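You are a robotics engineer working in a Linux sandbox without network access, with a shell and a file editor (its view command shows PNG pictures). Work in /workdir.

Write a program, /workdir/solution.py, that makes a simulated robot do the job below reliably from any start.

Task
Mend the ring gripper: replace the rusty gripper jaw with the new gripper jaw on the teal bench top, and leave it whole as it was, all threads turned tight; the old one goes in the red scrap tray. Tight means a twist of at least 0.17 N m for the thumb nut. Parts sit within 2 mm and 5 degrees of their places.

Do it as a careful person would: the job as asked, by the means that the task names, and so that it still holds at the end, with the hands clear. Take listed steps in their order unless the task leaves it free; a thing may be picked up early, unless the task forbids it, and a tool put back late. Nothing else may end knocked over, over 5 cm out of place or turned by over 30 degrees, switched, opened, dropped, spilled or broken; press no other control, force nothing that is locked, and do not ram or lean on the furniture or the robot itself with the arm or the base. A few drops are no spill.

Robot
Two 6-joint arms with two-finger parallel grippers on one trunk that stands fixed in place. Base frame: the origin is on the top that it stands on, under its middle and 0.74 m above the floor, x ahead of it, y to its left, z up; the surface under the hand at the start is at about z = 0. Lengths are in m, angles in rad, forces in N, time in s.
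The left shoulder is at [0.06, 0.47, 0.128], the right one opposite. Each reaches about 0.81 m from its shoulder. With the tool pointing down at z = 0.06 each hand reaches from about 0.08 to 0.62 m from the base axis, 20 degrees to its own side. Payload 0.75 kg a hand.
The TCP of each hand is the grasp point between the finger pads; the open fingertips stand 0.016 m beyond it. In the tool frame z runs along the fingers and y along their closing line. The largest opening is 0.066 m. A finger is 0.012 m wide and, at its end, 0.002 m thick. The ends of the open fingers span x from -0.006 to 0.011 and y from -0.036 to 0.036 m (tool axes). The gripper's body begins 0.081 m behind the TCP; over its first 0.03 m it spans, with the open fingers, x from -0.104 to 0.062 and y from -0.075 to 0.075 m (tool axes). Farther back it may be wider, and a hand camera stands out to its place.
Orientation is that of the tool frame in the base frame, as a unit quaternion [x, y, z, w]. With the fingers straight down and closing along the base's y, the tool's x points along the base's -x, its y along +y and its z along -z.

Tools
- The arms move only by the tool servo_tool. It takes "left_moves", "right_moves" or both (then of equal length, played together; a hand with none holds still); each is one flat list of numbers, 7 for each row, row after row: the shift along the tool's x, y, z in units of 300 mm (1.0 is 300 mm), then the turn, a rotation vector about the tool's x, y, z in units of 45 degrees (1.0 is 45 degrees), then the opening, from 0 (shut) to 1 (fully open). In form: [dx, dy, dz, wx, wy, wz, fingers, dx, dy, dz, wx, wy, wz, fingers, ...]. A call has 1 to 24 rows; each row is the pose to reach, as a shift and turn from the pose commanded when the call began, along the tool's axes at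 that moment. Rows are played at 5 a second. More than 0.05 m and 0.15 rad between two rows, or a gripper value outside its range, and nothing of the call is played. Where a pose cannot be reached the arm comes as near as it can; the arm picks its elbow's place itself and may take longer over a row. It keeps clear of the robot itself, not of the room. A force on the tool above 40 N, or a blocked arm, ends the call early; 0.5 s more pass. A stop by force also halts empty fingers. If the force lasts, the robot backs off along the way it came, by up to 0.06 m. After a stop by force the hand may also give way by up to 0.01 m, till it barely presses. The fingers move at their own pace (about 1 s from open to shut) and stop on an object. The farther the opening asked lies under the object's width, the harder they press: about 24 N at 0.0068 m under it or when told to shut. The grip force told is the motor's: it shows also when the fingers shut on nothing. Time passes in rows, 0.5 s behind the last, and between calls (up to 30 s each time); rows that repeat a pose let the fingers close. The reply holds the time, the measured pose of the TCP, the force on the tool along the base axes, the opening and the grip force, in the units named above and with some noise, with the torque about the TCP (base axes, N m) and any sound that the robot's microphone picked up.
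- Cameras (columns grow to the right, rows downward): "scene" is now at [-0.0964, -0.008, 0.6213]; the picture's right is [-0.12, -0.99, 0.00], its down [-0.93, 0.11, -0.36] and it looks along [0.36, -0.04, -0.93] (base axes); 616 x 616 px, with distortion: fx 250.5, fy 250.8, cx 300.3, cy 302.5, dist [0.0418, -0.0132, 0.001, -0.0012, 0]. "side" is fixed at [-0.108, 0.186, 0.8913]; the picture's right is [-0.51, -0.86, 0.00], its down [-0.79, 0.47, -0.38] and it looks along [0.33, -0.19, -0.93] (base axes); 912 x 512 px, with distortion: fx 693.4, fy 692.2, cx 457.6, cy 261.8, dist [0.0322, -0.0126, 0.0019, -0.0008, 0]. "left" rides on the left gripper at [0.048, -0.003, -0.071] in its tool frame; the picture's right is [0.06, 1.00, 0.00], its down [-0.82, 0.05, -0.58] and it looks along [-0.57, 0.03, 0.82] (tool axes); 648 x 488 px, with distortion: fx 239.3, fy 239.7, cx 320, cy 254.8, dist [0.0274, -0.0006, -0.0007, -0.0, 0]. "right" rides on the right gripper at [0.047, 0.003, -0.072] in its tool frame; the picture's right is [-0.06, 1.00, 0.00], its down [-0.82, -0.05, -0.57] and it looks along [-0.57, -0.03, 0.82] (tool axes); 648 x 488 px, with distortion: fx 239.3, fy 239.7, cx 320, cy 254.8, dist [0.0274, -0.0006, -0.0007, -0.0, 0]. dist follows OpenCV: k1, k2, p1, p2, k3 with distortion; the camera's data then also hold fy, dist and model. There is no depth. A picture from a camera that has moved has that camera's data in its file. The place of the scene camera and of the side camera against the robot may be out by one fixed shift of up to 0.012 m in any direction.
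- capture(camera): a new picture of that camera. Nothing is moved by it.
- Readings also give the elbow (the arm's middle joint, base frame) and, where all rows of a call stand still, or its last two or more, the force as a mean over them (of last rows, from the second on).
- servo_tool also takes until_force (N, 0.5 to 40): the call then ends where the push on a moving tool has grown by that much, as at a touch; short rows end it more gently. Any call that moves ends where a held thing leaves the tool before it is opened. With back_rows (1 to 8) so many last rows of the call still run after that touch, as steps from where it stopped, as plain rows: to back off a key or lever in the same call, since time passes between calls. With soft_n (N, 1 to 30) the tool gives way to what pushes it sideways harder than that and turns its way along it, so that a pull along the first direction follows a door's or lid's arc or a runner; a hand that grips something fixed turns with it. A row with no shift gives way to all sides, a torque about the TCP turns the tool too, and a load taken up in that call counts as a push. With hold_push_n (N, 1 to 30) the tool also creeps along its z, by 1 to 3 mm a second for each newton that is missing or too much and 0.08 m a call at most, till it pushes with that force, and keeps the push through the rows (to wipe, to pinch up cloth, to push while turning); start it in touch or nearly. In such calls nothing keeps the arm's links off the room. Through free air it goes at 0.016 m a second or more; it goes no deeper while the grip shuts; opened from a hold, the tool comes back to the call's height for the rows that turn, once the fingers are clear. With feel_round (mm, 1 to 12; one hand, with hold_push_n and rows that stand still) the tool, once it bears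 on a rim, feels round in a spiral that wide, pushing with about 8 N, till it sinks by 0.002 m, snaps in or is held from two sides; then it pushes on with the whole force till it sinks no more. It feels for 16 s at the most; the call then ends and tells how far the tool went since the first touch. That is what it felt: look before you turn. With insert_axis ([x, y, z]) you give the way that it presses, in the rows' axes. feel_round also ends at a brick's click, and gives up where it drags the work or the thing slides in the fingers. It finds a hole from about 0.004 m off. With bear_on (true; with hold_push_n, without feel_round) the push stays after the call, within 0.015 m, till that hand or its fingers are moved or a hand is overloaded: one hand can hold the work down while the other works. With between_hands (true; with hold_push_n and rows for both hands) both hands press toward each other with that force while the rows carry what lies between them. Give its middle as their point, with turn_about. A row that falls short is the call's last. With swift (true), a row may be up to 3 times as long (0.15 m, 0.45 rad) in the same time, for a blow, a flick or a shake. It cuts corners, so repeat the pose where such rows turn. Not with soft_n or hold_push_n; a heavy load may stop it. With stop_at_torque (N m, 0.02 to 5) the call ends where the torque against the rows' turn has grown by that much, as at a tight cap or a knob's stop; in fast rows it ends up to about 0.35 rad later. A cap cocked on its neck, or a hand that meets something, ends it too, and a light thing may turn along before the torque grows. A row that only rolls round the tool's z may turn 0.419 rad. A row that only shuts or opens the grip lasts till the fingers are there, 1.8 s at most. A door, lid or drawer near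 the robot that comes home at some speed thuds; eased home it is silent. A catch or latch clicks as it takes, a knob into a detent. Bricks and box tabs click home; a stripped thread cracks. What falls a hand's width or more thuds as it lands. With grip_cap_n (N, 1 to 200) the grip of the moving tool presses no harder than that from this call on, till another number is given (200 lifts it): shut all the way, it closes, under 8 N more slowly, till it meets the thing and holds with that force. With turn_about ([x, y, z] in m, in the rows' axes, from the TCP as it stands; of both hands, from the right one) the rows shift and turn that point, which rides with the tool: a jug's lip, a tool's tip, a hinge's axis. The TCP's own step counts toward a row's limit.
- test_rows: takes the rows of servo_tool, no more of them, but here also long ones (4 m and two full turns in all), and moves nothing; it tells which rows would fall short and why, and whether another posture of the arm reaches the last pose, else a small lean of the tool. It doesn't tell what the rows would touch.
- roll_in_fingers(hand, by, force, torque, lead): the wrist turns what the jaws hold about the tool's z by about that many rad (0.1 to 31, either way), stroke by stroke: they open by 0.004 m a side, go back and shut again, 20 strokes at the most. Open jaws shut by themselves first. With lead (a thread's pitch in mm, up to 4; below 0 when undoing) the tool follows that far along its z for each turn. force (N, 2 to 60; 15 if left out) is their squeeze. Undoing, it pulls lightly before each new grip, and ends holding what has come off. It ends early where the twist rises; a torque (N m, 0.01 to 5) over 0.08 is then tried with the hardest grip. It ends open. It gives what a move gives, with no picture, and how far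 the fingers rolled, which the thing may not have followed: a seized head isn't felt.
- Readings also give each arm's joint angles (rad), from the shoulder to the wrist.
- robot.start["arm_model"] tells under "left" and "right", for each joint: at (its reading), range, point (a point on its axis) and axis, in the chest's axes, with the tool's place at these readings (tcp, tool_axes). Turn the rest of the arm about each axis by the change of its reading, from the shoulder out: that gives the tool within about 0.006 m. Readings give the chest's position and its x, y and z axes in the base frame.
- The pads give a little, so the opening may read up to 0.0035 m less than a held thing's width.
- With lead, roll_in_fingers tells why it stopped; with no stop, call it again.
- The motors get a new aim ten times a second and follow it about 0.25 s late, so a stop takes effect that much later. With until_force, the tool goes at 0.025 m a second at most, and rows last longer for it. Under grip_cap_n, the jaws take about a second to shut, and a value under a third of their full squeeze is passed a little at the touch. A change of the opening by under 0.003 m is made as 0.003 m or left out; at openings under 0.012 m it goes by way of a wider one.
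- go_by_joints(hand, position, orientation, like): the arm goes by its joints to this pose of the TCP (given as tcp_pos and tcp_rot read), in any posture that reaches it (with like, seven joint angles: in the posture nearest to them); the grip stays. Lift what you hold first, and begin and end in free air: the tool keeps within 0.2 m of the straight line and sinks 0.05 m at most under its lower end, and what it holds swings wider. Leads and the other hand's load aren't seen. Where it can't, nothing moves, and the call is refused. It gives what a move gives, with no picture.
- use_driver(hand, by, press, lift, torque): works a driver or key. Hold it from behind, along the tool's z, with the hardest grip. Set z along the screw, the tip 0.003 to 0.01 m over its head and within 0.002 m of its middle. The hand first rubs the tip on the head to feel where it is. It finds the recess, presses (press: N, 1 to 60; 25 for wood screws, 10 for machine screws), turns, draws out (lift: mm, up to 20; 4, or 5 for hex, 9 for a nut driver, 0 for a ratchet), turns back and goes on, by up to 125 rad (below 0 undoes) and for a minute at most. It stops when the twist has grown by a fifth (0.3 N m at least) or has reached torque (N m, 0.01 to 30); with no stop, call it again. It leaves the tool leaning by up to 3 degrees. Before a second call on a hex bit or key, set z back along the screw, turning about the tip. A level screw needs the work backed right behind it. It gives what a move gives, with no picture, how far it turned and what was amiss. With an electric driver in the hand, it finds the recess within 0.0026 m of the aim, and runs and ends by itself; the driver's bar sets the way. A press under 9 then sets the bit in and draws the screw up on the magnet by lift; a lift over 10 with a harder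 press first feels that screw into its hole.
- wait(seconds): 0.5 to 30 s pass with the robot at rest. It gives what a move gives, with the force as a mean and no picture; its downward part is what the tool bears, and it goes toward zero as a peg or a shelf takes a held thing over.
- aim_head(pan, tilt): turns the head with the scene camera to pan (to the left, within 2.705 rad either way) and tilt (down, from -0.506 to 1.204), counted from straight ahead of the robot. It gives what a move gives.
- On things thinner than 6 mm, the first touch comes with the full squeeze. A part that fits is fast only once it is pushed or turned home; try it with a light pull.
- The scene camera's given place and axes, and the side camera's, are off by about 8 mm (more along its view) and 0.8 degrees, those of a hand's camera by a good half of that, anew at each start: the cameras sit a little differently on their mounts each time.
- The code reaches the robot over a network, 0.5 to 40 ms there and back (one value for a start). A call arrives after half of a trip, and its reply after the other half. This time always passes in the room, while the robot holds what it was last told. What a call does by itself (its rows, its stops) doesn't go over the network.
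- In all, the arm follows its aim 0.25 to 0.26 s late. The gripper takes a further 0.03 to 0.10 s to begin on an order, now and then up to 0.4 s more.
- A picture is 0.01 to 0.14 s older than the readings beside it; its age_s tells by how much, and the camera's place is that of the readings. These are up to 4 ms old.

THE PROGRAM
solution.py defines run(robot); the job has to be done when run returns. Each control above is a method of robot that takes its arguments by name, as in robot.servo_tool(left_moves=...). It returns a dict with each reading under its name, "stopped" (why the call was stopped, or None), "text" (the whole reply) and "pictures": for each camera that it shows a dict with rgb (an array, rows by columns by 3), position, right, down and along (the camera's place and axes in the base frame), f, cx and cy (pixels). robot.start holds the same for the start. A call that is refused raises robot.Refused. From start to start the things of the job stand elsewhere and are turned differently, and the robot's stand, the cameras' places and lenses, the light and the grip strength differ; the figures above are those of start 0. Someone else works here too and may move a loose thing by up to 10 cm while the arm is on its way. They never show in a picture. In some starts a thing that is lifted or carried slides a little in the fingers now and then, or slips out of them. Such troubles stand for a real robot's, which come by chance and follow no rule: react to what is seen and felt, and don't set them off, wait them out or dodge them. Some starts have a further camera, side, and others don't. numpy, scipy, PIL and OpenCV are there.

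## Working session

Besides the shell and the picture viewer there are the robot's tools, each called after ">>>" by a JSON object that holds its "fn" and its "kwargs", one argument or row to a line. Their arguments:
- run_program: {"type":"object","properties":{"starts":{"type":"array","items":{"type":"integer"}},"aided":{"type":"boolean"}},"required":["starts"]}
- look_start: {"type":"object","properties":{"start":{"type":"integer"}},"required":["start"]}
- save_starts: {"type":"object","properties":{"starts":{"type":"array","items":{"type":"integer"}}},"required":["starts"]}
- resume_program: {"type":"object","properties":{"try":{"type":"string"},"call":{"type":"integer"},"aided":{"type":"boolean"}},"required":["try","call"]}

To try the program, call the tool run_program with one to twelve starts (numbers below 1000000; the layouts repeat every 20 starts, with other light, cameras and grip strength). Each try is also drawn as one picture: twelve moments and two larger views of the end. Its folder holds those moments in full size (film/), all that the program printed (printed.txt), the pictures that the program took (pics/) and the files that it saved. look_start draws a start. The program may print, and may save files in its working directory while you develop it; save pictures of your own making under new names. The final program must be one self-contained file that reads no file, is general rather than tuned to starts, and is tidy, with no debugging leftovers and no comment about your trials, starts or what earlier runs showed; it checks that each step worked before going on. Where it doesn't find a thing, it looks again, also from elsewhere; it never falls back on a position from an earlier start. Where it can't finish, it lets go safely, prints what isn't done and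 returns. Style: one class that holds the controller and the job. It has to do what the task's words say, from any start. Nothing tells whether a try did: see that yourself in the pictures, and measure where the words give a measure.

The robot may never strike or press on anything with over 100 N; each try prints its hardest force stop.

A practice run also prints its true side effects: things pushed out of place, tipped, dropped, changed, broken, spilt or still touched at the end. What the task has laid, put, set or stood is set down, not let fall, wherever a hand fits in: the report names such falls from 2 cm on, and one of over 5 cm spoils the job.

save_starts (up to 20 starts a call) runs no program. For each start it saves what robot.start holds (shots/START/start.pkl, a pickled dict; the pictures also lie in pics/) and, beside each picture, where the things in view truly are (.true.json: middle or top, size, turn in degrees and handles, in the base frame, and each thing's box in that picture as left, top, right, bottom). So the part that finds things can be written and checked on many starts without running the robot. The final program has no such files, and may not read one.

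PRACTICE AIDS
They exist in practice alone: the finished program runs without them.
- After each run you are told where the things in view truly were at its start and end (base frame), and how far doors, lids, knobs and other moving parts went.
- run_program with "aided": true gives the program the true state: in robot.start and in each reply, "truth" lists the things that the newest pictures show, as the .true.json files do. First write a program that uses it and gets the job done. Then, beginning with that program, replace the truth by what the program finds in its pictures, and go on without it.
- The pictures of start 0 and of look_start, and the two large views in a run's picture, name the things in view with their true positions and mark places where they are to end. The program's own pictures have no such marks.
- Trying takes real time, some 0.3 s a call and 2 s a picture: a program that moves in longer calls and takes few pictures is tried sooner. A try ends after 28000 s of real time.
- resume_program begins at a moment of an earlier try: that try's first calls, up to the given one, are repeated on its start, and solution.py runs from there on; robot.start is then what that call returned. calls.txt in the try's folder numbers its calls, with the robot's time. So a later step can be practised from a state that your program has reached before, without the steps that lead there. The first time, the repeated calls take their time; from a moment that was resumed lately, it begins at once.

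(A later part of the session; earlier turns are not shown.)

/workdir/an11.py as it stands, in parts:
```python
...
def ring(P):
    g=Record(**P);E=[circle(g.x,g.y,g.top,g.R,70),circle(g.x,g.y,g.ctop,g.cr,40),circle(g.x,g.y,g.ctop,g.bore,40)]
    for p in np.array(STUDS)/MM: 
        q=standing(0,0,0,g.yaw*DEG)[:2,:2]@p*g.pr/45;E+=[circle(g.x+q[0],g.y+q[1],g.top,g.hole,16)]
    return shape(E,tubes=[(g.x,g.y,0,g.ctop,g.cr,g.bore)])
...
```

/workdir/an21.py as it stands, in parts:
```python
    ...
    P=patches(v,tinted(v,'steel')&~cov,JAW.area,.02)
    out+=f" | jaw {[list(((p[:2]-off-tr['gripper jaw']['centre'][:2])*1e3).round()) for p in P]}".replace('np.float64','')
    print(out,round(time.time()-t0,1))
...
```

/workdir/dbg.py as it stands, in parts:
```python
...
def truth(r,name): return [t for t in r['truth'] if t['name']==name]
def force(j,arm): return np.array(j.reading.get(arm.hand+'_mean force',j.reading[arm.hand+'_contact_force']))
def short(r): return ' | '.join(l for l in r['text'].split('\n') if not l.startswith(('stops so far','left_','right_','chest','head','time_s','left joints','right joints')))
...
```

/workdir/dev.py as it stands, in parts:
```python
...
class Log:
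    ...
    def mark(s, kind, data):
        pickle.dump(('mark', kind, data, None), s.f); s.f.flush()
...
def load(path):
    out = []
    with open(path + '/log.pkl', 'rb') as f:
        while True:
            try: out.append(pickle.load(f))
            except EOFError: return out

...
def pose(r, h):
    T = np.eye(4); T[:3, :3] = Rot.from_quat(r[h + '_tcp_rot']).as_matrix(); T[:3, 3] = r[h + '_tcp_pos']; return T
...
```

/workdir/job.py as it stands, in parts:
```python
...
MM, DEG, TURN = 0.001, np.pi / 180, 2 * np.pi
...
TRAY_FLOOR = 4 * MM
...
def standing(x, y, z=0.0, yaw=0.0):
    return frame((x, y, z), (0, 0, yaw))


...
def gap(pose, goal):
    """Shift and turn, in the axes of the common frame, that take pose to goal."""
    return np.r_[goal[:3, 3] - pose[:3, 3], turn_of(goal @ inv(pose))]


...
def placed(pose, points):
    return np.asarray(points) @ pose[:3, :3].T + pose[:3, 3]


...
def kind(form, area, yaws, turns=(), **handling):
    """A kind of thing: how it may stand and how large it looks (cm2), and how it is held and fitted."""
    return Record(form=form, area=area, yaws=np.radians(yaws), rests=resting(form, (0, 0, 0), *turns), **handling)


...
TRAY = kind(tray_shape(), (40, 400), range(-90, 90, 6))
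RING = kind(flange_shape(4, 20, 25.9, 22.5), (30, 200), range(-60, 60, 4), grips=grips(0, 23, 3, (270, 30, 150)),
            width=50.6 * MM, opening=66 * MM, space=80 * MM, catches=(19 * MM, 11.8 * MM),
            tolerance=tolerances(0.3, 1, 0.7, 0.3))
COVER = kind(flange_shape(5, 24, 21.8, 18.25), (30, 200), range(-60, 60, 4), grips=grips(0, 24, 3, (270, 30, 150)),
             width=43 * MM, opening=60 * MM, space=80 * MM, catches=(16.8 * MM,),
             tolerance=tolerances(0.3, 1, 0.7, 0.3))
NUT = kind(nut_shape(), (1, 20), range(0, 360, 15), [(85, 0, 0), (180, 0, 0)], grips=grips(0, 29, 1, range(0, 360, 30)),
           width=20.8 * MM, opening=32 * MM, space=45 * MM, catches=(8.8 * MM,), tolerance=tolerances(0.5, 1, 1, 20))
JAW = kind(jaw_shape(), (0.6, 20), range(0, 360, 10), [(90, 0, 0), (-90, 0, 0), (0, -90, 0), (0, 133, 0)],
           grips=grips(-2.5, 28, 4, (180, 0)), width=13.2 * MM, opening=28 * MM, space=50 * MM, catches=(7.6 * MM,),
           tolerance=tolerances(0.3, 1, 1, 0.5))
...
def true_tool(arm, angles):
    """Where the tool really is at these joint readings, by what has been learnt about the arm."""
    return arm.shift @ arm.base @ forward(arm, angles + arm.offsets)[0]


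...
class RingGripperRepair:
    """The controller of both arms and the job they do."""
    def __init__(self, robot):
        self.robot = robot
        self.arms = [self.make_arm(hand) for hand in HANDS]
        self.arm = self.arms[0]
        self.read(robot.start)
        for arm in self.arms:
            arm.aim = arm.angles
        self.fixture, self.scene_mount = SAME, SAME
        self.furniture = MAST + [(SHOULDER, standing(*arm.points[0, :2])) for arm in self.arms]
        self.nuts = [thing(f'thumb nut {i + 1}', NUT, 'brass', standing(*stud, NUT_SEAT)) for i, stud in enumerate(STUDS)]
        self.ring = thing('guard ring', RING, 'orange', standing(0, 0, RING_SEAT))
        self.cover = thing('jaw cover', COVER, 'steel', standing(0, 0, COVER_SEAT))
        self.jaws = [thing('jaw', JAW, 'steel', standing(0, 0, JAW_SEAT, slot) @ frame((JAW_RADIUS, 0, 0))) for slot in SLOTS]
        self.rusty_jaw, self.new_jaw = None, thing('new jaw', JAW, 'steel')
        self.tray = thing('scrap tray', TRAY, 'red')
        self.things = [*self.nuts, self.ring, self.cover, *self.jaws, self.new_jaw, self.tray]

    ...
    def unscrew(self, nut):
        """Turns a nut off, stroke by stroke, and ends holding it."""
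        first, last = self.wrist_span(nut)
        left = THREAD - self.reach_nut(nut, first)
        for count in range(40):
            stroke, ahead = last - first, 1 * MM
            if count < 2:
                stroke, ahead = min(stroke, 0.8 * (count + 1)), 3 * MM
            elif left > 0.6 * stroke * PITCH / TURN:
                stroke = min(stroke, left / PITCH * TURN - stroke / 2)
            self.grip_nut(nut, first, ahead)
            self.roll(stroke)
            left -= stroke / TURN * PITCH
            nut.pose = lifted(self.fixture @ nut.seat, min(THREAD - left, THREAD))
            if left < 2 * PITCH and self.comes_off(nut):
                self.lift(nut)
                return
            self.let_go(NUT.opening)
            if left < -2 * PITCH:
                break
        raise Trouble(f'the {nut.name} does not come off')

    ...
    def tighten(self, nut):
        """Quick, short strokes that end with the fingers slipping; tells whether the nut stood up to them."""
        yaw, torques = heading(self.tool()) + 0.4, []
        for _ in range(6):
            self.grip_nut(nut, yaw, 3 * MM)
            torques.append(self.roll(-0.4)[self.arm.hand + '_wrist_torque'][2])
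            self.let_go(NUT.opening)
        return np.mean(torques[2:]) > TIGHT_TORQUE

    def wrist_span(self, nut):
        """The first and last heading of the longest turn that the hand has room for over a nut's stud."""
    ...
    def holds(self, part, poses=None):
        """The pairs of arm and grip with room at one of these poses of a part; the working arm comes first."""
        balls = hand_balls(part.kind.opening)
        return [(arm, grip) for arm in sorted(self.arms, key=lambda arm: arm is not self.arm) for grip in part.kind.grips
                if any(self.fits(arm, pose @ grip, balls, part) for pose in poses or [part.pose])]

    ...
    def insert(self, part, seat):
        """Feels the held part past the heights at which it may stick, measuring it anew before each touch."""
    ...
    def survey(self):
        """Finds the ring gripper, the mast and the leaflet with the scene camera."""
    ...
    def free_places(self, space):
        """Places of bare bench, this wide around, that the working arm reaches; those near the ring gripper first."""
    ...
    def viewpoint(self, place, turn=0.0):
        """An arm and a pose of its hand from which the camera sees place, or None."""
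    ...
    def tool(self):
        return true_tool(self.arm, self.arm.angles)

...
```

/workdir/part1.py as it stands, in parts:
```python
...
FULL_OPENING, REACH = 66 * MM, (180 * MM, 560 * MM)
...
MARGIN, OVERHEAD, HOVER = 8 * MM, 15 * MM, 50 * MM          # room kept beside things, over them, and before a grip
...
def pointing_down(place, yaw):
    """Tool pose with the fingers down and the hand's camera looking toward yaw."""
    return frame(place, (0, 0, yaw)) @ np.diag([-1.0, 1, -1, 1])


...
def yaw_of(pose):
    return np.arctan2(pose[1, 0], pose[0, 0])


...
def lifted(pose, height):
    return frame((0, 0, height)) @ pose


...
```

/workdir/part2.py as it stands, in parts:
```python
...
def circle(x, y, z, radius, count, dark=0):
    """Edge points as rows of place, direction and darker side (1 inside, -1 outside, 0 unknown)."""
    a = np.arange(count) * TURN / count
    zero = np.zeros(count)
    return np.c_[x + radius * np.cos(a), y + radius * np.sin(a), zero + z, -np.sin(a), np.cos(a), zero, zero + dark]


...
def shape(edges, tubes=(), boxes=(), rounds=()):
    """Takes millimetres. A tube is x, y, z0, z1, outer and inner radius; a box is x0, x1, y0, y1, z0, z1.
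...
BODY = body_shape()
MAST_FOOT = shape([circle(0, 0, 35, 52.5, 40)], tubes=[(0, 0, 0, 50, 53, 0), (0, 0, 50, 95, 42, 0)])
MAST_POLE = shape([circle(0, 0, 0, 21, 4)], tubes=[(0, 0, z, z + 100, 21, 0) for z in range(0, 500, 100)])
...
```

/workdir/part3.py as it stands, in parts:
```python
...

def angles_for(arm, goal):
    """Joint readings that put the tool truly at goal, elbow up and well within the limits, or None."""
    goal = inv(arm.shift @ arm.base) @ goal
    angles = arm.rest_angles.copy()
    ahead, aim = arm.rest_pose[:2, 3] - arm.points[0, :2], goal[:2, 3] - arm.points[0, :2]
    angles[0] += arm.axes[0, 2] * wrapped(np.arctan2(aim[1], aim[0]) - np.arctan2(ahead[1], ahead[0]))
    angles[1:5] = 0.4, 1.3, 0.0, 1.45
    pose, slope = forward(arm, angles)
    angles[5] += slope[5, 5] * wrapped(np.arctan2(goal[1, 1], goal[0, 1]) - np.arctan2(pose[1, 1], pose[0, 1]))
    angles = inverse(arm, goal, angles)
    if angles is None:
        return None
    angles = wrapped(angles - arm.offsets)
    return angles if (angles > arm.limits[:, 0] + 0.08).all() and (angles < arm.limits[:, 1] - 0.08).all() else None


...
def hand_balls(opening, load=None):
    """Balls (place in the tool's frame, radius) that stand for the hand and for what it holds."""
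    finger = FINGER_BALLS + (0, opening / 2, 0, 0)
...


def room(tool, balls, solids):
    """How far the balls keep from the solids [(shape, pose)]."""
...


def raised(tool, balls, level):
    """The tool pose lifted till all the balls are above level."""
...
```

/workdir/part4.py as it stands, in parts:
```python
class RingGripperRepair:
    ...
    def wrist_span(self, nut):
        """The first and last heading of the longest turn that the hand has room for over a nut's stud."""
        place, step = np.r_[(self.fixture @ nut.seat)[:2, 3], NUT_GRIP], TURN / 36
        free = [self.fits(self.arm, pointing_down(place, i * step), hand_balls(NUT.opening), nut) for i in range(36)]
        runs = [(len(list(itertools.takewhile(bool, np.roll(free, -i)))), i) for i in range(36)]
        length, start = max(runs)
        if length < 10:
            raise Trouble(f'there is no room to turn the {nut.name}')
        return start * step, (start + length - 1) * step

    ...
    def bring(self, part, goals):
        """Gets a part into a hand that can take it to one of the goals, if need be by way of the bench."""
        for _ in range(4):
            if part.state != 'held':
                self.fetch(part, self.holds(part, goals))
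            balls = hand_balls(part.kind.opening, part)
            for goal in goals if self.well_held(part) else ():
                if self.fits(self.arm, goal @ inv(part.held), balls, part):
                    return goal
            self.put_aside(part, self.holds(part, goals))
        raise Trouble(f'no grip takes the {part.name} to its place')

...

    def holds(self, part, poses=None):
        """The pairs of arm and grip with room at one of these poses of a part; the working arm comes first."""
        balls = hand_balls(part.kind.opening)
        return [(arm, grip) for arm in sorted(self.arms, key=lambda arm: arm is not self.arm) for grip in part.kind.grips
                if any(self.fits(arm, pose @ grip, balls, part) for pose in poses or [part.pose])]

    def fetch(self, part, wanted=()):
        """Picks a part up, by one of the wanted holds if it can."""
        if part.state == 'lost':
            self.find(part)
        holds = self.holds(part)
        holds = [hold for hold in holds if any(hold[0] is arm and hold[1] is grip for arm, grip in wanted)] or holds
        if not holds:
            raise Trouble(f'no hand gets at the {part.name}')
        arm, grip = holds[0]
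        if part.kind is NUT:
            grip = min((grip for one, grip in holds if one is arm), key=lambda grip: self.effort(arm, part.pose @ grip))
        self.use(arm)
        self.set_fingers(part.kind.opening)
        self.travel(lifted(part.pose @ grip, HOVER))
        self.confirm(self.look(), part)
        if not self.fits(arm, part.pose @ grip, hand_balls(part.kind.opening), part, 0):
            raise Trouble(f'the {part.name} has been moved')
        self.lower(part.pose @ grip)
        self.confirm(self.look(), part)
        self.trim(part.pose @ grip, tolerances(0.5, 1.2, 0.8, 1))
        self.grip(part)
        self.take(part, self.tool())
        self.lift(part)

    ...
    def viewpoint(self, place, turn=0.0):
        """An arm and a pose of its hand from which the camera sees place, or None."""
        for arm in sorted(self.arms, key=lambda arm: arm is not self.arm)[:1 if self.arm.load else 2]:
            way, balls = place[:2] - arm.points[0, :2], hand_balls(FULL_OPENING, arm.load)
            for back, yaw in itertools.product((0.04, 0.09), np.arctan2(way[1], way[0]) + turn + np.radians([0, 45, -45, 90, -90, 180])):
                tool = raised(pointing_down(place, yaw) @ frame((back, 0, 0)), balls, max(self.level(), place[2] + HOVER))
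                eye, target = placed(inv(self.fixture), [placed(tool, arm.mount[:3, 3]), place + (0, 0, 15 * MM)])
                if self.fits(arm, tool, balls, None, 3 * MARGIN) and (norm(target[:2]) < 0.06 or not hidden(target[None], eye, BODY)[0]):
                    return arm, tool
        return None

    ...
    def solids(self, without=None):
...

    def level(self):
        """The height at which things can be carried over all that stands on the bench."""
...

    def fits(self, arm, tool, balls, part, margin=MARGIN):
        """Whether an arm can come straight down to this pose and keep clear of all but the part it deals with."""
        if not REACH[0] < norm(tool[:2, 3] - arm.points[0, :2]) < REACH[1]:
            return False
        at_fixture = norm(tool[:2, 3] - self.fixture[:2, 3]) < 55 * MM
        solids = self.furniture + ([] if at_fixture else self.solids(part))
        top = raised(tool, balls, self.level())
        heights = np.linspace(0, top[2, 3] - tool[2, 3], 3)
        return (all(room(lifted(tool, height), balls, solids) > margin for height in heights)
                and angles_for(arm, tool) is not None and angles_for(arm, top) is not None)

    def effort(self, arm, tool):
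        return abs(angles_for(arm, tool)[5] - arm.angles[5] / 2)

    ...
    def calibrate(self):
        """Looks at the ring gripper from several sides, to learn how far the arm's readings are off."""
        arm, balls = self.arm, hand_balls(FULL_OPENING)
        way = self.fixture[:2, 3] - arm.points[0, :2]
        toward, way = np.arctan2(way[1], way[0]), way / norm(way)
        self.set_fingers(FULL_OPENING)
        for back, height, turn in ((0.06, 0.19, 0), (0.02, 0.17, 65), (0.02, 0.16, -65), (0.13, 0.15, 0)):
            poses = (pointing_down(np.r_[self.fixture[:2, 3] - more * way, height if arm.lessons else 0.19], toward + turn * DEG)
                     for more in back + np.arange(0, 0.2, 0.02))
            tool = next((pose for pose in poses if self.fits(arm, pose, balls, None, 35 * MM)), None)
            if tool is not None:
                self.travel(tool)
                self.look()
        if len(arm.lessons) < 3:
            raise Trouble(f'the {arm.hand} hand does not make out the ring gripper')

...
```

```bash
        if arm.load:
            self.watch_load(view)
        view.located = arm.mount_known and self.locate(view)
        if arm.load:
            arm.load.pose = self.tool() @ arm.load.held
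        return view

    def find_mount(self, view):
        """Measures, from the outline of the open fingers, how the camera sits on the hand."""
        arm, view.pose = self.arm, SAME
        fit = fit_pose(view, [(finger_shape(arm.opening), inv(arm.mount))], SAME, spread(5 * MM, 0.5 * DEG),
                       reaches=(25, 18, 12, 8, 5, 3, 2, 2))
        if fit.share > 0.75:
            arm.mount, arm.mount_known = arm.mount @ inv(fit.pose), True

    def watch_load(self, view):
        """Measures how the held part sits in the fingers."""
        part, tool = self.arm.load, self.tool()
        shapes, others = [(part.kind.form, SAME)], self.solids(part)
        doubt = spread(np.array([2, 0.7, 2]) * MM, np.radians([0.7, 3, 1.5]), tool)
        fit = fit_pose(view, shapes, part.pose, doubt, others)
        if fit.share < 0.7:
            starts = [tool @ frame((x * MM, 0, z * MM), (0, pitch * DEG, 0)) @ part.held
                      for x in (0, -4, 4) for z in (0, -4, 4, 8) for pitch in (0, -10, 10)]
            fit = max([fit] + [fit_pose(view, shapes, start, doubt, others) for start in starts], key=merit)
        if fit.share > 0.5:
            part.pose, part.held = fit.pose, inv(tool) @ fit.pose

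    def locate(self, view):
        """Corrects the pose of a hand's picture by the ring gripper in it, and learns the arm's errors from that."""
        arm, parts, centre = self.arm, self.assembly(), self.fixture[:3, 3]
        others = [(part.kind.form, part.pose) for part in self.things if part.state not in ('home', 'lost')]
        given, tool = view.pose, inv(arm.shift) @ self.tool()
        view.pose = tool @ arm.mount

        def about_fixture(point, axes=SAME):
            lever = np.eye(6)
            lever[:3, 3:] = np.cross(np.eye(3), centre - point).T
            return lever @ np.kron(np.eye(2), axes[:3, :3])

        at_tool = about_fixture(tool[:3, 3])
        effect = np.hstack([at_tool @ slope_at(arm), about_fixture(arm.base[:3, 3]), about_fixture(view.pose[:3, 3], view.pose)])
        doubt = effect @ arm.doubt @ effect.T + at_tool @ spread(0.7 * MM, 0.2 * DEG) @ at_tool.T
        starts, reaches = [self.fixture], (5, 3, 2, 2)
        if len(arm.lessons) < 3:
            starts, reaches = [], (12, 9, 6, 4, 3, 2, 2)
            for turned in (self.fixture @ standing(0, 0, 0, yaw) for yaw in np.radians([0, -5, 5])):
                edges = visible_edges(view, parts, turned, others)
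                if len(edges.points) > 30:
                    middle = edges.spots.mean(0)
                    here, there = on_level(view, [middle, middle + best_shift(view, edges, 55)[0]], 50 * MM)
                    starts.append(frame(there - here) @ turned)
        fit = max((fit_pose(view, parts, self.fixture, doubt, others, reaches, start) for start in starts), key=merit, default=None)
        if fit is None or fit.share < 0.55 or fit.count < (18 if len(arm.lessons) > 2 else 60):
            view.pose = given
            return False
        view.pose = self.fixture @ inv(fit.pose) @ view.pose
        if not arm.load and all(np.abs(arm.angles - angles).max() > 0.08 for angles in arm.lessons):
            gain = arm.doubt @ effect.T @ inv(doubt)
            change = gain @ gap(self.fixture, self.fixture @ inv(fit.pose) @ self.fixture)
            arm.doubt = arm.doubt - gain @ (doubt - fit.doubt) @ gain.T
            arm.offsets, arm.base = arm.offsets + change[:6], nudged(arm.base, change[6:12])
            arm.mount = arm.mount @ frame(change[12:15], change[15:])
            arm.lessons.append(arm.angles)
        arm.shift = view.pose @ inv(self.tool() @ arm.mount) @ arm.shift
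        return True

    # ---- Moving ---------------------------------------------------------------------------------
    def travel(self, goal):
        """Goes up, across at a height that clears the things on the bench, round what is taller, and down to goal."""
        arm = self.arm
        balls, slack = hand_balls(arm.opening, arm.load), 0 if len(arm.lessons) > 1 else 20 * MM
        if norm(gap(self.tool(), goal)[[0, 1, 3, 4, 5]] / (1, 1, 20, 20, 20)) < 6 * MM:
            return self.go(goal)
        up, over = (raised(pose, balls, self.level() + slack) for pose in (self.tool(), goal))
        if up[2, 3] > self.tool()[2, 3] + 3 * MM:
            self.go(up)
        routes = []
        for detour in ((0, 0, 0), (0.05, 0, 0), (-0.05, 0, 0), (0.1, 0, 0), (-0.08, 0, 0.04), (0, 0.08, 0), (0, -0.08, 0)):
            path = straight_path(arm, arm.angles, over)
            if path and any(detour):
                via = frame(detour) @ true_tool(arm, (path[len(path) // 2] + path[(len(path) - 1) // 2]) / 2)
                path = straight_path(arm, arm.angles, via)
                path = path and path + (straight_path(arm, path[-1], over) or [])
            if path:
                rooms = [room(true_tool(arm, angles), balls, self.furniture) for angles in [arm.angles] + path]
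                routes.append((min(rooms) - min(rooms[0], rooms[-1], 3 * MARGIN + slack), path))
                if routes[-1][0] > -2 * MM:
                    break
        spare, path = max(routes, key=lambda route: route[0], default=(-1, None))
        if spare < -15 * MM:
            raise Trouble(f'the {arm.hand} hand finds no way to {np.round(goal[:3, 3], 2)}')
        self.run_joints(path)
        if over[2, 3] > goal[2, 3] + 1 * MM:
            self.go(goal)

    def go(self, goal, pace=30 * MM):
        path = straight_path(self.arm, self.arm.angles, goal)
        if path is None:
            raise Trouble(f'the {self.arm.hand} hand cannot reach {np.round(goal[:3, 3], 2)}')
        self.run_joints(path, pace)

    def lower(self, goal):
        """Goes straight down to goal in short steps, and stops where something is in the way."""
        drop = self.tool()[2, 3] - goal[2, 3]
        for height in np.linspace(drop, 0, max(2, int(drop / (12 * MM)) + 2))[1:]:
            step = lifted(goal, height)
            self.go(step, pace=6 * MM)
            if self.tool()[2, 3] > step[2, 3] + GIVE:
                before = self.tool()
                self.go(step)
                if self.tool()[2, 3] > before[2, 3] - 1 * MM:
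                    self.go(lifted(before, 10 * MM))
                    raise Trouble('something is in the way')

    def trim(self, goal, tolerance, point=(0, 0, 0), tries=6):
        """Brings a point of the tool within tolerance of its place at goal; tells whether it got there."""
        for attempt in range(tries + 1):
            miss = gap(self.tool() @ frame(point), goal @ frame(point))
            if (np.abs(miss) < tolerance).all():
                return True
            if attempt < tries:
                self.run_joints([self.arm.angles + fine_step(self.arm, miss, tolerance, point)])
        return False

    def dip(self, angles, depth):
        """Lowers the tool from these angles, or raises it, by the shoulder alone: the other joints stay at rest."""
        arm, shoulder = self.arm, np.eye(6)[1]
        turn = -depth / slope_at(arm)[2, 1]
        self.play([angles + arm.sag + shoulder * (turn + np.sign(turn) * arm.friction[1])])

    def land(self, most):
        """Lowers the tool gently, by so much at most; tells whether something has stopped it."""
        angles, height = self.arm.angles, self.tool()[2, 3]
        for depth in np.arange(3 * MM, most + 3 * GIVE, 2 * MM):
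            self.dip(angles, depth)
            sunk = height - self.tool()[2, 3]
            if sunk > most or depth - sunk > (GIVE if sunk > 0.7 * MM else 2 * GIVE):
                return sunk <= most
        return True

    def roll(self, angle, **options):
        """Turns the wrist anticlockwise, as seen from above."""
        arm, count = self.arm, int(np.ceil(abs(angle) / 0.401))
        step = np.eye(6)[5] * angle * np.sign(slope_at(arm)[5, 5])
        return self.play([arm.aim + step * (i + 1) / max(count, 1) for i in range(max(count, 1))], **options)

    def let_go(self, opening):
        """Takes the strain off the joints and opens the fingers."""
        arm = self.arm
        self.play([arm.angles + arm.sag])
        arm.load = None
        self.set_fingers(opening)

    def loosen_empty_hand(self):
        if self.arm.grip == 0 and not self.arm.load:
            self.let_go(max(self.arm.opening + 12 * MM, NUT.opening))

    def set_fingers(self, opening):
        grip = min(opening / FULL_OPENING, 1.0)
        if grip != self.arm.grip:
            self.arm.grip = grip
            self.play([self.arm.aim] * 2)

    def run_joints(self, path, pace=30 * MM):
        """Moves through joint angles, leading each moving joint by its friction, and learns that lead."""
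        arm, aims, way = self.arm, [], np.zeros(6)
        before, start = arm.angles, arm.aim
        for angles in path:
            way = np.where(np.abs(angles - before) > 3e-4, np.sign(angles - before), way)
            end = np.where(way == 0, start, angles + arm.sag + way * arm.friction)
            aims.append(end)
            before, start = angles, end
        far = np.abs(path[-1] - arm.angles).max() > 0.1
        self.play(aims, pace)
        short = np.clip(path[-1] - arm.angles, -0.02, 0.02) * (way != 0)
        arm.sag = arm.sag + short * (0.7 if far else 0.45)
        arm.friction = np.clip(arm.friction + way * short * (0.1 if far else 0.25), FRICTION / 2, FRICTION * 1.6)

    def play(self, aims, pace=30 * MM, **options):
        """Sends joint aims as rows of the tool's pose, which count from the aim sent last."""
        arm, rows = self.arm, []
        for start, end in zip([arm.aim] + aims, aims):
            count = 1
            if np.any((end - start)[:5]):
                marks = [forward(arm, start + (end - start) * part)[0] for part in np.linspace(0, 1, 4)]
                steps = np.array([gap(a, b) for a, b in zip(marks, marks[1:])])
                count = int(3 * max(norm(steps[:, :3], axis=1).max() / pace, norm(steps[:, 3:], axis=1).max() / 0.135)) + 1
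            rows += [start + (end - start) * (i + 1) / count for i in range(count)]
        for first in range(0, len(rows), 24):
            back, moves = inv(forward(arm, arm.aim)[0]), []
            for aim in rows[first:first + 24]:
                step = back @ forward(arm, aim)[0]
                moves += [*(step[:3, 3] / 0.3), *(turn_of(step) / (np.pi / 4)), arm.grip]
            reply = self.read(self.robot.servo_tool(**{arm.hand + '_moves': [float(x) for x in moves]}, **options))
            arm.aim = arm.angles if reply['stopped'] or 'out of reach' in reply['text'] else aim
            self.check_reply(reply)
            if reply['stopped']:
                break
        return reply

    def check_reply(self, reply):
        arm, why = self.arm, reply['stopped'] or ''
        if arm.load and ('left the tool' in why or arm.opening < arm.load.kind.width - 5 * MM):
            part, arm.load = arm.load, None
            part.state = 'lost'
            raise Trouble(f'the {part.name} slipped out of the fingers')
        if why and 'torque grew' not in why:
            raise Trouble(why)


def run(robot):
    RingGripperRepair(robot).run()
EOF
sed -i 's/^import itertools$/import itertools\nfrom functools import partial/' part1.py
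cat > build.sh <<'EOF'
#!/bin/sh
cd /workdir && cat part1.py part2.py part3.py > base.py && cat base.py part4.py > job.py && python -c "import job" && wc -l job.py
EOF
chmod +x build.sh && ./build.sh
```

```text
1406 job.py
```

```bash
cd /workdir && wc -l part*.py && cat > devjob.py <<'EOF'
"""dev wrapper: trace, checkpoints, truth"""
import job, pickle, time, functools, traceback
from job import *
from dev import Log
np.set_printoptions(suppress=True,precision=1,linewidth=220)
KINDS=dict(TRAY=TRAY,RING=RING,COVER=COVER,NUT=NUT,JAW=JAW)
def g6(a,b):
    g=gap(a,b); return np.r_[g[:3]*1e3,np.degrees(g[3:])]
def fmt(a):
    if hasattr(a,'name'): return a.name
    if hasattr(a,'hand'): return a.hand
    if isinstance(a,np.ndarray) and a.shape==(4,4): return str(a[:3,3]*1e3)
    if isinstance(a,(float,np.floating)): return f'{a:.4g}'
    if isinstance(a,(bool,np.bool_,int,str)) or a is None: return str(a)
    if isinstance(a,np.ndarray) and a.shape==(3,): return str(a*1e3)
    return '.'
TRACED='prepare take_off find_rust scrap fit check_whole finish unscrew screw_on start_thread tighten wrist_span reach_nut comes_off bring fetch put_aside set_down leave insert line_up survey find visit discover follow calibrate travel land stand_up'.split()
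class Dev(RingGripperRepair):
    skip_until=None; stop_at=None; depth=0
    def say(self,*a):
        self.tr.write(f'{self.robot.n:4d} {self.last["time_s"]:6.1f} '+' '*self.depth+' '.join(str(x) for x in a)+'\n');self.tr.flush()
    def read(self,reply):
        self.last=reply
        for l in reply['text'].split('\n'):
            if l.startswith(('heard','stopped in')) or 'out of reach' in l or 'fall short' in l:
                if 'torque grew' not in l: self.say('!!',l[:170])
        return super().read(reply)
    def rel(self,pose): return g6(self.fixture,pose)
    def truth_of(self,part):
        T=self.truth or []
        names={'NUT':['thumb nut'],'RING':['guard ring'],'COVER':['jaw cover'],'TRAY':['scrap tray'],'JAW':['rusty gripper jaw'] if part.tint=='rust' else ['gripper jaw']}
        k=[k for k,v in KINDS.items() if v is part.kind][0]
        T=[t for t in T if t['name'] in names[k]]
        if not T or part.pose is None or self.centre is None: return ''
        mid=placed(inv(self.fixture)@part.pose,(part.kind.form.corners.min(0)+part.kind.form.corners.max(0))/2)
        t=min(T,key=lambda t:norm(np.array(t['centre'])-self.centre-mid))
        return f"true-est {(np.array(t['centre'])-self.centre-mid)*1e3} yaw {t['yaw']} tilt {t['tilt']}"
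    def look(self):
        t0=self.tool();self.fits_seen=[]
        v=super().look()
        self.truth=self.robot.last.get('truth')
        a=self.arm;s=f'look#{self.npic} loc={v.located}'
        if self.fits_seen: f=self.fits_seen[-1];s+=f' {f.share:.2f}/{f.count}'
        s+=f' corr {g6(t0,self.tool())}'
        if a.load:
            p=a.load;s+=f'\n{"":14}{" "*self.depth}load {self.load_fit} held {p.held[:3,3]*1e3} tilt {np.degrees(p.held[:2,2])}'
            if p.seat is not None and norm(gap(self.fixture@p.seat,p.pose)[:2])<.02: s+=f' to seat {g6(self.fixture@p.seat,p.pose)}'
            s+=' '+self.truth_of(p)
        self.say(s)
        self.robot.mark('look',dict(n=self.npic,pose=v.pose,tool=self.tool(),opening=a.opening,hand=a.hand,fixture=self.fixture,things=[(t.name,t.state,t.pose,t.seat) for t in self.things],furniture=[p for f,p in self.furniture]))
        self.npic+=1
        return v
    def watch_load(self,view):
        super().watch_load(view);f=max(self.fits_seen,key=merit);self.load_fit=f'{f.share:.2f}/{f.count}x{len(self.fits_seen)}';self.fits_seen=[]
    def accept(self,fit,part):
        before=part.pose;ok=super().accept(fit,part)
        self.say('accept',part.name,ok,f'{fit.share:.2f}/{fit.count}',g6(before,fit.pose) if before is not None and fit.pose is not None else '','at',self.rel(fit.pose) if fit.pose is not None else '',self.truth_of(part) if ok else '')
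        return ok
    def roll(self,angle,**o):
        r=super().roll(angle,**o)
        if self.arm.grip==0:
            nut=min(self.nuts,key=lambda n:norm((self.fixture@n.seat)[:2,3]-self.tool()[:2,3]))
            self.say(f'roll {angle:.2f} tq',r[self.arm.hand+'_wrist_torque'][2],'w',self.arm.opening,'stop' if r['stopped'] else '','tool',(self.tool()[:3,3]-(self.fixture@nut.seat)[:3,3])*1e3)
        return r
    def dip(self,angles,depth):
        super().dip(angles,depth);a=self.arm
        self.say(f'dip {depth*1e3:.1f} moved',g6(true_tool(a,angles),self.tool())[:3],'F',np.array(self.last[a.hand+'_contact_force']),'sag',(a.sag*1e3).round(),'fr',round(a.friction[1]*1e3))
    def attempt(self,name,step,**k):
        if self.skip_until:
            if name!=self.skip_until: return True
            self.skip_until=None
        if name==self.stop_at: raise SystemExit
        self.save(name);self.say('==',name);t=time.time();n=self.robot.n
        ok=super().attempt(name,step,**k);self.say(f'== {ok} {self.robot.n-n} calls {time.time()-t:.0f} s');return ok
    def save(self,name):
        st={k:v for k,v in vars(self).items() if k not in('robot','tr','last','skip_until','stop_at','fits_seen')}
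        kinds=[[k for k,v in KINDS.items() if v is t.kind][0] for t in self.things]
        pickle.dump((self.robot.n,st,kinds),open(f'ck_{self.robot.n}.pkl','wb'))
        open('cks.txt','a').write(f'{self.robot.n} {name}\n')
def traced(name):
    fn=getattr(RingGripperRepair,name)
    def call(self,*a,**k):
        self.say('>',name,*[fmt(x) for x in a]);self.depth+=1
        try:
            r=fn(self,*a,**k)
            if r is not None and name in('tighten','wrist_span','reach_nut','comes_off','land'): self.say('<',np.degrees(r) if name=='wrist_span' else fmt(r))
            return r
        except Exception as e:
            if not getattr(e,'said',0): self.say('TROUBLE',repr(e));e.said=1
            raise
        finally: self.depth-=1
    return call
for n in TRACED:
    if hasattr(RingGripperRepair,n): setattr(Dev,n,traced(n))
class Rob(Log):
    def __getattr__(s,name):
        f=Log.__getattr__(s,name)
        def call(**kw):
            s.last=f(**kw);return s.last
        return call
_fit=job.fit_pose
def make(robot,resume=None,stop_at=None,cls=Dev):
    j=cls.__new__(cls);j.tr=open('trace.txt','w');j.robot=R=Rob(robot);R.last=robot.start;j.last=robot.start;j.fits_seen=[];j.stop_at=stop_at
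    def fit(*a,**k):
        f=_fit(*a,**k);j.fits_seen.append(f);return f
    job.fit_pose=fit
    if resume:
        run,call=resume
        R.n,st,kinds=pickle.load(open(f'/workdir/runs/{run}/ck_{call}.pkl','rb'));vars(j).update(st);j.depth=0
        for t,k in zip(j.things,kinds): t.kind=KINDS[k]
        j.skip_until=[l.split(' ',1)[1].strip() for l in open(f'/workdir/runs/{run}/cks.txt') if l.startswith(f'{call} ')][-1]
    else:
        j.npic=0;j.truth=None;j.centre=None
        for t in robot.start.get('truth') or []:
            if t['name']=='guard ring': j.centre=np.r_[t['centre'][:2],0]
        j.__init__(R)
    return j
def go(robot,**k):
    j=make(robot,**k)
    try: j.run()
    except SystemExit: j.save(j.stop_at)
    except Exception: traceback.print_exc()
EOF
cat > solution.py <<'EOF'
import sys; sys.path.insert(0,'/workdir')
from devjob import go
def run(robot): go(robot)
EOF
cat > mock.py <<'EOF'
"""offline planning check with the true layouts"""
from devjob import *
import json,sys
class R:
    Refused=KeyError
    def __init__(s,n): s.start=pickle.load(open(f'shots/{n}/start.pkl','rb'))
    def capture(s,camera): return s.start
def world(n):
    j=RingGripperRepair(R(n));j.survey()
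    T=json.load(open(f'shots/{n}/pics/000_scene.true.json'))['things'];t=T[0]
    j.new_jaw.pose=standing(*t['centre'][:2],0,t['yaw']*DEG);j.new_jaw.state='loose'
    j.arm=min(j.arms,key=lambda arm: norm(arm.points[0,:2]-j.fixture[:2,3]))
    return j
if __name__=='__main__':
  for n in range(20):
    t0=time.time();j=world(n)
    out=f'{n} {j.fixture[:2,3]*1e3} {j.arm.hand[0]} spans '+str([int(np.degrees(np.diff(j.wrist_span(u))[0])) for u in j.nuts])
    H=lambda hs,k:''.join(a.hand[0]+str([i for i,g in enumerate(k.grips) if g is gr][0]) for a,gr in hs)
    for u in j.nuts: u.state='lost'
    out+=' ring '+H(j.holds(j.ring),RING)
    j.ring.state=j.cover.state='lost'
    jaw=j.jaws[2];goals=[j.tray.pose@standing(x*MM,0,TRAY_FLOOR,yaw) for x in (0,25,-25) for yaw in np.arange(8)*TURN/8]
    out+=' slot '+H(j.holds(jaw),JAW)+' tray '+H(j.holds(jaw,goals),JAW)+' new '+H(j.holds(j.new_jaw),JAW)
    out+=f' view {j.viewpoint(j.new_jaw.pose[:3,3]) is not None} free {len(j.free_places(.045))} {len(j.free_places(.08))}'
    print(out,round(time.time()-t0,1))
EOF
python mock.py
```

```text
  119 part1.py
  402 part2.py
  101 part3.py
  784 part4.py
 1406 total
0 [154.3  29.7] l spans [330, 330, 330] ring l0l1l2r0r1r2 slot l0l1r0r1 tray r0r1 new l0l1 view True free 803 452 1.7
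1 [151.   34.6] l spans [330, 330, 330] ring l0l1l2r0r1r2 slot l0l1r0r1 tray r0r1 new l0l1 view True free 819 472 1.6
2 [244.1 -74.8] r spans [329, 329, 330] ring r0r1r2 slot r0r1 tray r0r1 new r1 view True free 845 368 1.6
3 [143.3 -84.6] r spans [330, 330, 330] ring r0r1r2l1l2 slot r0r1 tray r0r1 new l0l1 view True free 260 57 1.6
4 [207.2  38.9] l spans [330, 330, 330] ring l0l1l2r0r1r2 slot l0l1r0r1 tray r0r1 new r0r1 view True free 990 579 1.6
5 [254.9 116.2] l spans [330, 330, 330] ring l0l1l2 slot l0l1 tray r0r1 new l0l1 view True free 839 318 1.6
6 [240.9  41.6] l spans [330, 330, 330] ring l0l1l2r0r1r2 slot l0l1r0r1 tray r0r1 new l0l1 view True free 962 466 1.6
7 [238.   19.4] l spans [330, 330, 330] ring l0l1l2r0r1r2 slot l0l1r0r1 tray r0r1 new l0l1 view True free 1191 744 1.6
8 [107.4  85.1] l spans [330, 190, 330] ring l0l1l2r1r2 slot l1r0 tray r0r1 new l0 view True free 620 299 1.6
9 [340.4 126.4] l spans [329, 330, 329] ring l0l1l2 slot l0l1 tray r0r1 new l1 view True free 1010 412 1.6
10 [205.2  22.6] l spans [340, 330, 330] ring l0l1l2r0r1r2 slot l0l1r0r1 tray r0r1 new  view True free 934 535 1.6
11 [201.4  87.6] l spans [330, 330, 330] ring l0l1l2 slot l0l1r0r1 tray r0r1 new l0l1 view True free 471 101 1.6
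12 [260.1  24.4] l spans [330, 330, 330] ring l0l1l2r0r1r2 slot l0l1r0r1 tray r0r1 new l0l1 view True free 1320 807 1.6
13 [295.4  76.6] l spans [330, 330, 330] ring l0l1l2 slot l0l1 tray l0l1r0r1 new r0r1 view True free 1134 692 1.6
14 [156.6 -22.9] r spans [330, 330, 330] ring r0r1r2l0l1l2 slot r0r1l0l1 tray r0r1 new l0l1 view True free 650 244 1.6
15 [149.7  89.5] l spans [330, 330, 330] ring l0l1l2 slot l0l1r0r1 tray l0l1r0r1 new l0l1 view True free 341 121 1.7
16 [245.  -21.3] r spans [329, 330, 329] ring r0r1r2l0l1l2 slot r0r1l0l1 tray r0r1 new l0l1 view True free 995 359 1.6
17 [260.8  37.7] l spans [330, 340, 330] ring l0l1l2r0r1r2 slot l0l1r0r1 tray r0r1 new l0l1 view True free 869 344 1.6
18 [158.2  33.3] l spans [330, 330, 330] ring l0l1l2r0r1r2 slot l0l1r0r1 tray r0r1 new l0l1 view True free 618 228 1.6
19 [215.8  70.2] l spans [330, 330, 330] ring l0l1l2r0 slot l0l1r0r1 tray r0r1 new l1 view True free 697 321 1.6
```

```bash
cd /workdir && python - <<'EOF'
s=open('part2.py').read()
s=s.replace("MAST_FOOT = shape([circle(0, 0, 35, 52.5, 40)], tubes=[(0, 0, 0, 50, 53, 0), (0, 0, 50, 95, 42, 0)])","MAST_FOOT = shape([circle(0, 0, 35, 52.5, 40)], tubes=[(0, 0, 0, 35, 52.5, 0), (0, 0, 35, 95, 41, 0)])")
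open('part2.py','w').write(s)
EOF
./build.sh && cat > an23.py <<'EOF'
from mock import *
for n in range(20):
    j=world(n)
    for u in j.nuts+[j.ring,j.cover]: u.state='lost'
    p=j.new_jaw;print(n,j.fixture[:2,3]*1e3,'jaw',p.pose[:2,3]*1e3,round(yaw_of(p.pose)/DEG),end=' ')
    for gi,g in enumerate(JAW.grips):
        tool=p.pose@g;b=hand_balls(.028)
        print('|',gi,[round(room(tool,b,[s])*1e3) for s in j.furniture[:2]+j.furniture[4:]+j.solids(p)[:1]+j.solids(p)[-1:]],[ (round(norm(tool[:2,3]-a.points[0,:2])*1e3),angles_for(a,tool) is not None,angles_for(a,lifted(tool,.1)) is not None) for a in j.arms if norm(tool[:2,3]-a.points[0,:2])<.62],end=' ')
    print()
EOF
python an23.py
```

```text
1406 job.py
0 [150.1  29.1] jaw [208. 207.] 138 | 0 [171, 197, 30, 69, 239] [(308, True, True)] | 1 [171, 197, 55, 72, 243] [(300, True, True)] 
1 [152.3  30.3] jaw [175. 157.] -172 | 0 [144, 170, 68, 26, 316] [(335, True, True)] | 1 [105, 126, 99, 26, 314] [(333, True, True)] 
2 [251.4 -69.3] jaw [ 338. -141.] 54 | 0 [243, 271, 42, 5, 91] [(424, False, False)] | 1 [245, 273, 38, 5, 90] [(432, True, True)] 
3 [150.4 -71.8] jaw [ 66. 105.] 116 | 0 [14, 33, 149, 68, 218] [(371, True, True), (569, True, True)] | 1 [20, 38, 155, 86, 253] [(364, True, True), (576, True, False)] 
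4 [201.2  27.7] jaw [309. -59.] 72 | 0 [191, 220, 8, 23, 50] [(589, True, False), (474, True, True)] | 1 [192, 221, 7, 23, 58] [(584, True, False), (482, True, True)] 
5 [250.9 130.7] jaw [128. 160.] -156 | 0 [111, 136, 201, 38, 184] [(316, True, True)] | 1 [74, 89, 230, 43, 183] [(318, True, True)] 
6 [251.2  33.4] jaw [222. 246.] -99 | 0 [238, 265, 78, 115, 384] [(272, True, True)] | 1 [195, 221, 78, 83, 342] [(277, True, True)] 
7 [251.5  27.4] jaw [324. 161.] -156 | 0 [261, 290, 37, 37, 282] [(408, True, True)] | 1 [215, 242, 68, 36, 262] [(406, True, True)] 
8 [98. 81.] jaw [245. 206.] -5 | 0 [192, 217, 24, 71, 240] [(318, True, True)] | 1 [217, 244, -8, 76, 243] [(323, True, True)] 
9 [351.5 130.8] jaw [120. 196.] -77 | 0 [133, 156, 284, 127, 261] [(274, False, False)] | 1 [111, 134, 283, 125, 226] [(282, True, True)] 
10 [200.9  28.8] jaw [293. -10.] -94 | 0 [171, 199, 17, 4, 122] [(528, True, True), (522, True, True)] | 1 [170, 199, 18, 7, 117] [(535, True, True), (514, True, True)] 
11 [200.2  81.7] jaw [322. 134.] -113 | 0 [250, 277, 20, 37, 243] [(423, True, True)] | 1 [222, 250, 23, 36, 210] [(427, True, True)] 
12 [251.5  32.2] jaw [239. 157.] -10 | 0 [158, 183, 175, 25, 172] [(357, True, True)] | 1 [185, 212, 144, 21, 171] [(362, True, True)] 
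13 [301.3  80. ] jaw [318. -85.] 93 | 0 [212, 240, 32, 73, 15] [(618, False, False), (458, True, True)] | 1 [209, 237, 34, 63, 10] [(611, False, False), (465, True, True)] 
14 [150.7 -20.9] jaw [ 42. 155.] -34 | 0 [47, 66, 266, 92, 370] [(312, True, True)] | 1 [43, 63, 235, 83, 335] [(316, True, True)] 
15 [150.3  80.5] jaw [185. 235.] -84 | 0 [201, 225, 44, 64, 234] [(260, True, True)] | 1 [174, 200, 44, 52, 201] [(268, True, True)] 
16 [251.6 -18.3] jaw [371.  74.] -84 | 0 [256, 284, 22, 34, 309] [(498, True, True)] | 1 [255, 284, 17, 34, 272] [(505, True, True)] 
17 [250.6  29.9] jaw [165. 226.] 83 | 0 [139, 163, 158, 96, 301] [(271, True, True)] | 1 [182, 208, 157, 105, 340] [(264, True, True)] 
18 [150.1  29.2] jaw [239. 228.] 52 | 0 [179, 204, 73, 83, 297] [(303, True, True)] | 1 [226, 253, 67, 105, 335] [(301, True, True)] 
19 [201.3  80.7] jaw [214. 264.] -52 | 0 [220, 245, 80, 87, 390] [(251, False, False)] | 1 [218, 243, 75, 81, 385] [(259, True, True)] 
```

```bash
cd /workdir && python - <<'EOF'
s=open('part3.py').read()
s=s.replace('''def angles_for(arm, goal):
    """Joint readings that put the tool truly at goal, elbow up and well within the limits, or None."""''','''def angles_for(arm, goal, spare=0.03):
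    """Joint readings that put the tool truly at goal, elbow up and this far within the limits, or None."""''')
s=s.replace("arm.limits[:, 0] + 0.08","arm.limits[:, 0] + spare").replace("arm.limits[:, 1] - 0.08","arm.limits[:, 1] - spare")
open('part3.py','w').write(s)
s=open('part4.py').read()
old=s[s.index("    def fits(self"):s.index("    def effort(")]
new='''    def access(self, arm, tool, balls, part):
        """The room that an arm keeps, from all but the part it deals with, as it comes straight down to this pose."""
        top = raised(tool, balls, self.level())
        if not REACH[0] < norm(tool[:2, 3] - arm.points[0, :2]) < REACH[1] \\
                or angles_for(arm, tool, 0.1) is None or angles_for(arm, top, 0.1) is None:
            return -1.0
        at_fixture = norm(tool[:2, 3] - self.fixture[:2, 3]) < 55 * MM
        solids = self.furniture + ([] if at_fixture else self.solids(part))
        return min(room(lifted(tool, height), balls, solids) for height in np.linspace(0, top[2, 3] - tool[2, 3], 3))

'''
s=s.replace(old,new)
s=s.replace("free = [self.fits(self.arm, pointing_down(place, i * step), hand_balls(NUT.opening), nut) for i in range(36)]","free = [self.access(self.arm, pointing_down(place, i * step), hand_balls(NUT.opening), nut) > MARGIN for i in range(36)]")
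s=s.replace("if self.fits(self.arm, goal @ inv(part.held), balls, part):\n                    return goal","if self.access(self.arm, goal @ inv(part.held), balls, part) > MARGIN / 2:\n                    return goal")
old=s[s.index("    def holds(self"):s.index("    def fetch(")]
new='''    def holds(self, part, poses=None):
        """The pairs of arm and grip that have room at one of these poses of a part; the best come first."""
        balls, holds = hand_balls(part.kind.opening), []
        for arm in self.arms:
            for grip in part.kind.grips:
                spare = max(self.access(arm, pose @ grip, balls, part) for pose in poses or [part.pose])
                if spare > (MARGIN if poses else 1 * MM):
                    holds.append((min(spare, 2 * MARGIN) + MARGIN * (arm is self.arm), arm, grip))
        return [hold[1:] for hold in sorted(holds, key=lambda hold: -hold[0])]

'''
s=s.replace(old,new)
s=s.replace("if not self.fits(arm, part.pose @ grip, hand_balls(part.kind.opening), part, 0):","if self.access(arm, part.pose @ grip, hand_balls(part.kind.opening), part) < 0:")
s=s.replace('''            if (not wanted or any(self.fits(arm, goal @ grip, bare, part, 2 * MARGIN) for arm, grip in wanted)) \\
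                    and self.fits(self.arm, goal @ inv(part.held), balls, part, 2 * MARGIN):''','''            if (not wanted or any(self.access(arm, goal @ grip, bare, part) > 2 * MARGIN for arm, grip in wanted)) \\
                    and self.access(self.arm, goal @ inv(part.held), balls, part) > 2 * MARGIN:''')
s=s.replace("if self.fits(arm, tool, balls, None, 3 * MARGIN) and (","if self.access(arm, tool, balls, None) > 3 * MARGIN and (")
s=s.replace("if self.fits(arm, pose, balls, None, 35 * MM))","if self.access(arm, pose, balls, None) > 35 * MM)")
s=s.replace("grip = min((grip for one, grip in holds if one is arm), key=lambda grip: self.effort(arm, part.pose @ grip))","grip = min((grip for one, grip in holds[:8] if one is arm), key=lambda grip: self.effort(arm, part.pose @ grip))")
assert 'self.fits' not in s
open('part4.py','w').write(s)
EOF
./build.sh && python mock.py | cut -c1-150 | head -12
```

```text
1409 job.py
0 [150.1  29.1] l spans [330, 330, 330] ring l0l1l2r1r2 slot l0l1r0 tray r0r1 new l0l1 view True free 789 447 2.0
1 [152.3  30.3] l spans [330, 330, 330] ring l0l1l2r1r2 slot l0l1r0r1 tray r0r1 new l0l1 view True free 827 489 1.9
2 [251.4 -69.3] r spans [329, 329, 330] ring r0r1r2 slot r0r1 tray r0r1 new r1 view True free 865 384 2.0
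3 [150.4 -71.8] r spans [330, 330, 330] ring r0r1r2l0l1l2 slot r0r1 tray r0r1 new l1l0 view True free 301 82 2.0
4 [201.2  27.7] l spans [320, 330, 330] ring l0l1l2r0r1r2 slot l0l1r0r1 tray r0r1 new r0r1 view True free 1030 614 2.0
5 [250.9 130.7] l spans [330, 330, 330] ring l0l1l2 slot l0l1 tray r0r1 new l0l1 view True free 765 257 2.0
6 [251.2  33.4] l spans [330, 330, 330] ring l0l1l2r0r1r2 slot l0l1r0r1 tray r0r1 new l0l1 view True free 1012 509 2.1
7 [251.5  27.4] l spans [330, 330, 330] ring l0l1l2r0r1r2 slot l0l1r0r1 tray r0r1 new l0l1 view True free 1197 740 2.0
8 [98. 81.] l spans [330, 109, 320] ring l0l1l2r1r2 slot l1r0 tray r0r1 new l0 view True free 610 290 2.0
9 [351.5 130.8] l spans [329, 330, 329] ring l0l1l2 slot l0l1 tray r0r1 new l1 view True free 1038 441 2.0
10 [200.9  28.8] l spans [320, 330, 330] ring l0l1l2r0r1r2 slot l0l1r0r1 tray r0r1 new l1l0r1r0 view True free 886 487 2.0
11 [200.2  81.7] l spans [330, 330, 330] ring l0l1l2 slot l0l1r0r1 tray r0r1 new l0l1 view True free 485 120 2.0
```

>>> {"fn": "run_program", "kwargs": {
  "starts": [7],
  "aided": true
}}

```text
start 7: the program ran to its end; ended at 1292 s after 1097 calls; force stops 0; side effects: none; picture: runs/020_start7/film.png
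truly, at the start (base frame, m): gripper jaw middle [0.324, 0.161, 0.024], turned -156.0 degrees; gripper jaw middle [0.272, 0.043, 0.066], turned 30.0 degrees; gripper jaw middle [0.228, 0.043, 0.066], turned 150.0 degrees; jaw cover middle [0.25, 0.03, 0.072], turned -90.0 degrees; guard ring middle [0.25, 0.03, 0.075], turned -90.0 degrees; thumb nut middle [0.289, 0.008, 0.086], turned -90.0 degrees; thumb nut middle [0.25, 0.075, 0.086], turned -90.0 degrees; thumb nut middle [0.211, 0.008, 0.086], turned -90.0 degrees; rusty gripper jaw middle [0.25, 0.005, 0.066], turned -90.0 degrees; red scrap tray top [0.147, -0.201, 0.004], turned -96.0 degrees; leaflet middle [0.503, 0.026, 0.133], turned -90.0 degrees; scrap tray middle [0.147, -0.201, 0.015], turned -96.0 degrees
truly, at the end (base frame, m): gripper jaw middle [0.25, 0.004, 0.066], turned -90.0 degrees; gripper jaw middle [0.272, 0.043, 0.066], turned 30.0 degrees; gripper jaw middle [0.228, 0.043, 0.066], turned 150.0 degrees; jaw cover middle [0.25, 0.03, 0.072], turned -90.0 degrees; guard ring middle [0.25, 0.03, 0.075], turned -90.0 degrees; thumb nut middle [0.289, 0.008, 0.086], turned -28.0 degrees; thumb nut middle [0.25, 0.075, 0.086], turned -161.0 degrees; thumb nut middle [0.211, 0.008, 0.086], turned -138.0 degrees; rusty gripper jaw middle [0.147, -0.201, 0.028], turned 129.0 degrees; red scrap tray top [0.147, -0.201, 0.004], turned -96.0 degrees; scrap tray middle [0.147, -0.201, 0.015], turned -96.0 degrees
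Trying to check the ring gripper: the ring gripper does not look whole
Trying to check the ring gripper: the ring gripper does not look whole
Trying to check the ring gripper: the ring gripper does not look whole
Trying to check the ring gripper: the ring gripper does not look whole
Trying to check the ring gripper: the ring gripper does not look whole
Trying to check the ring gripper: the ring gripper does not look whole
Not done: check the ring gripper
```

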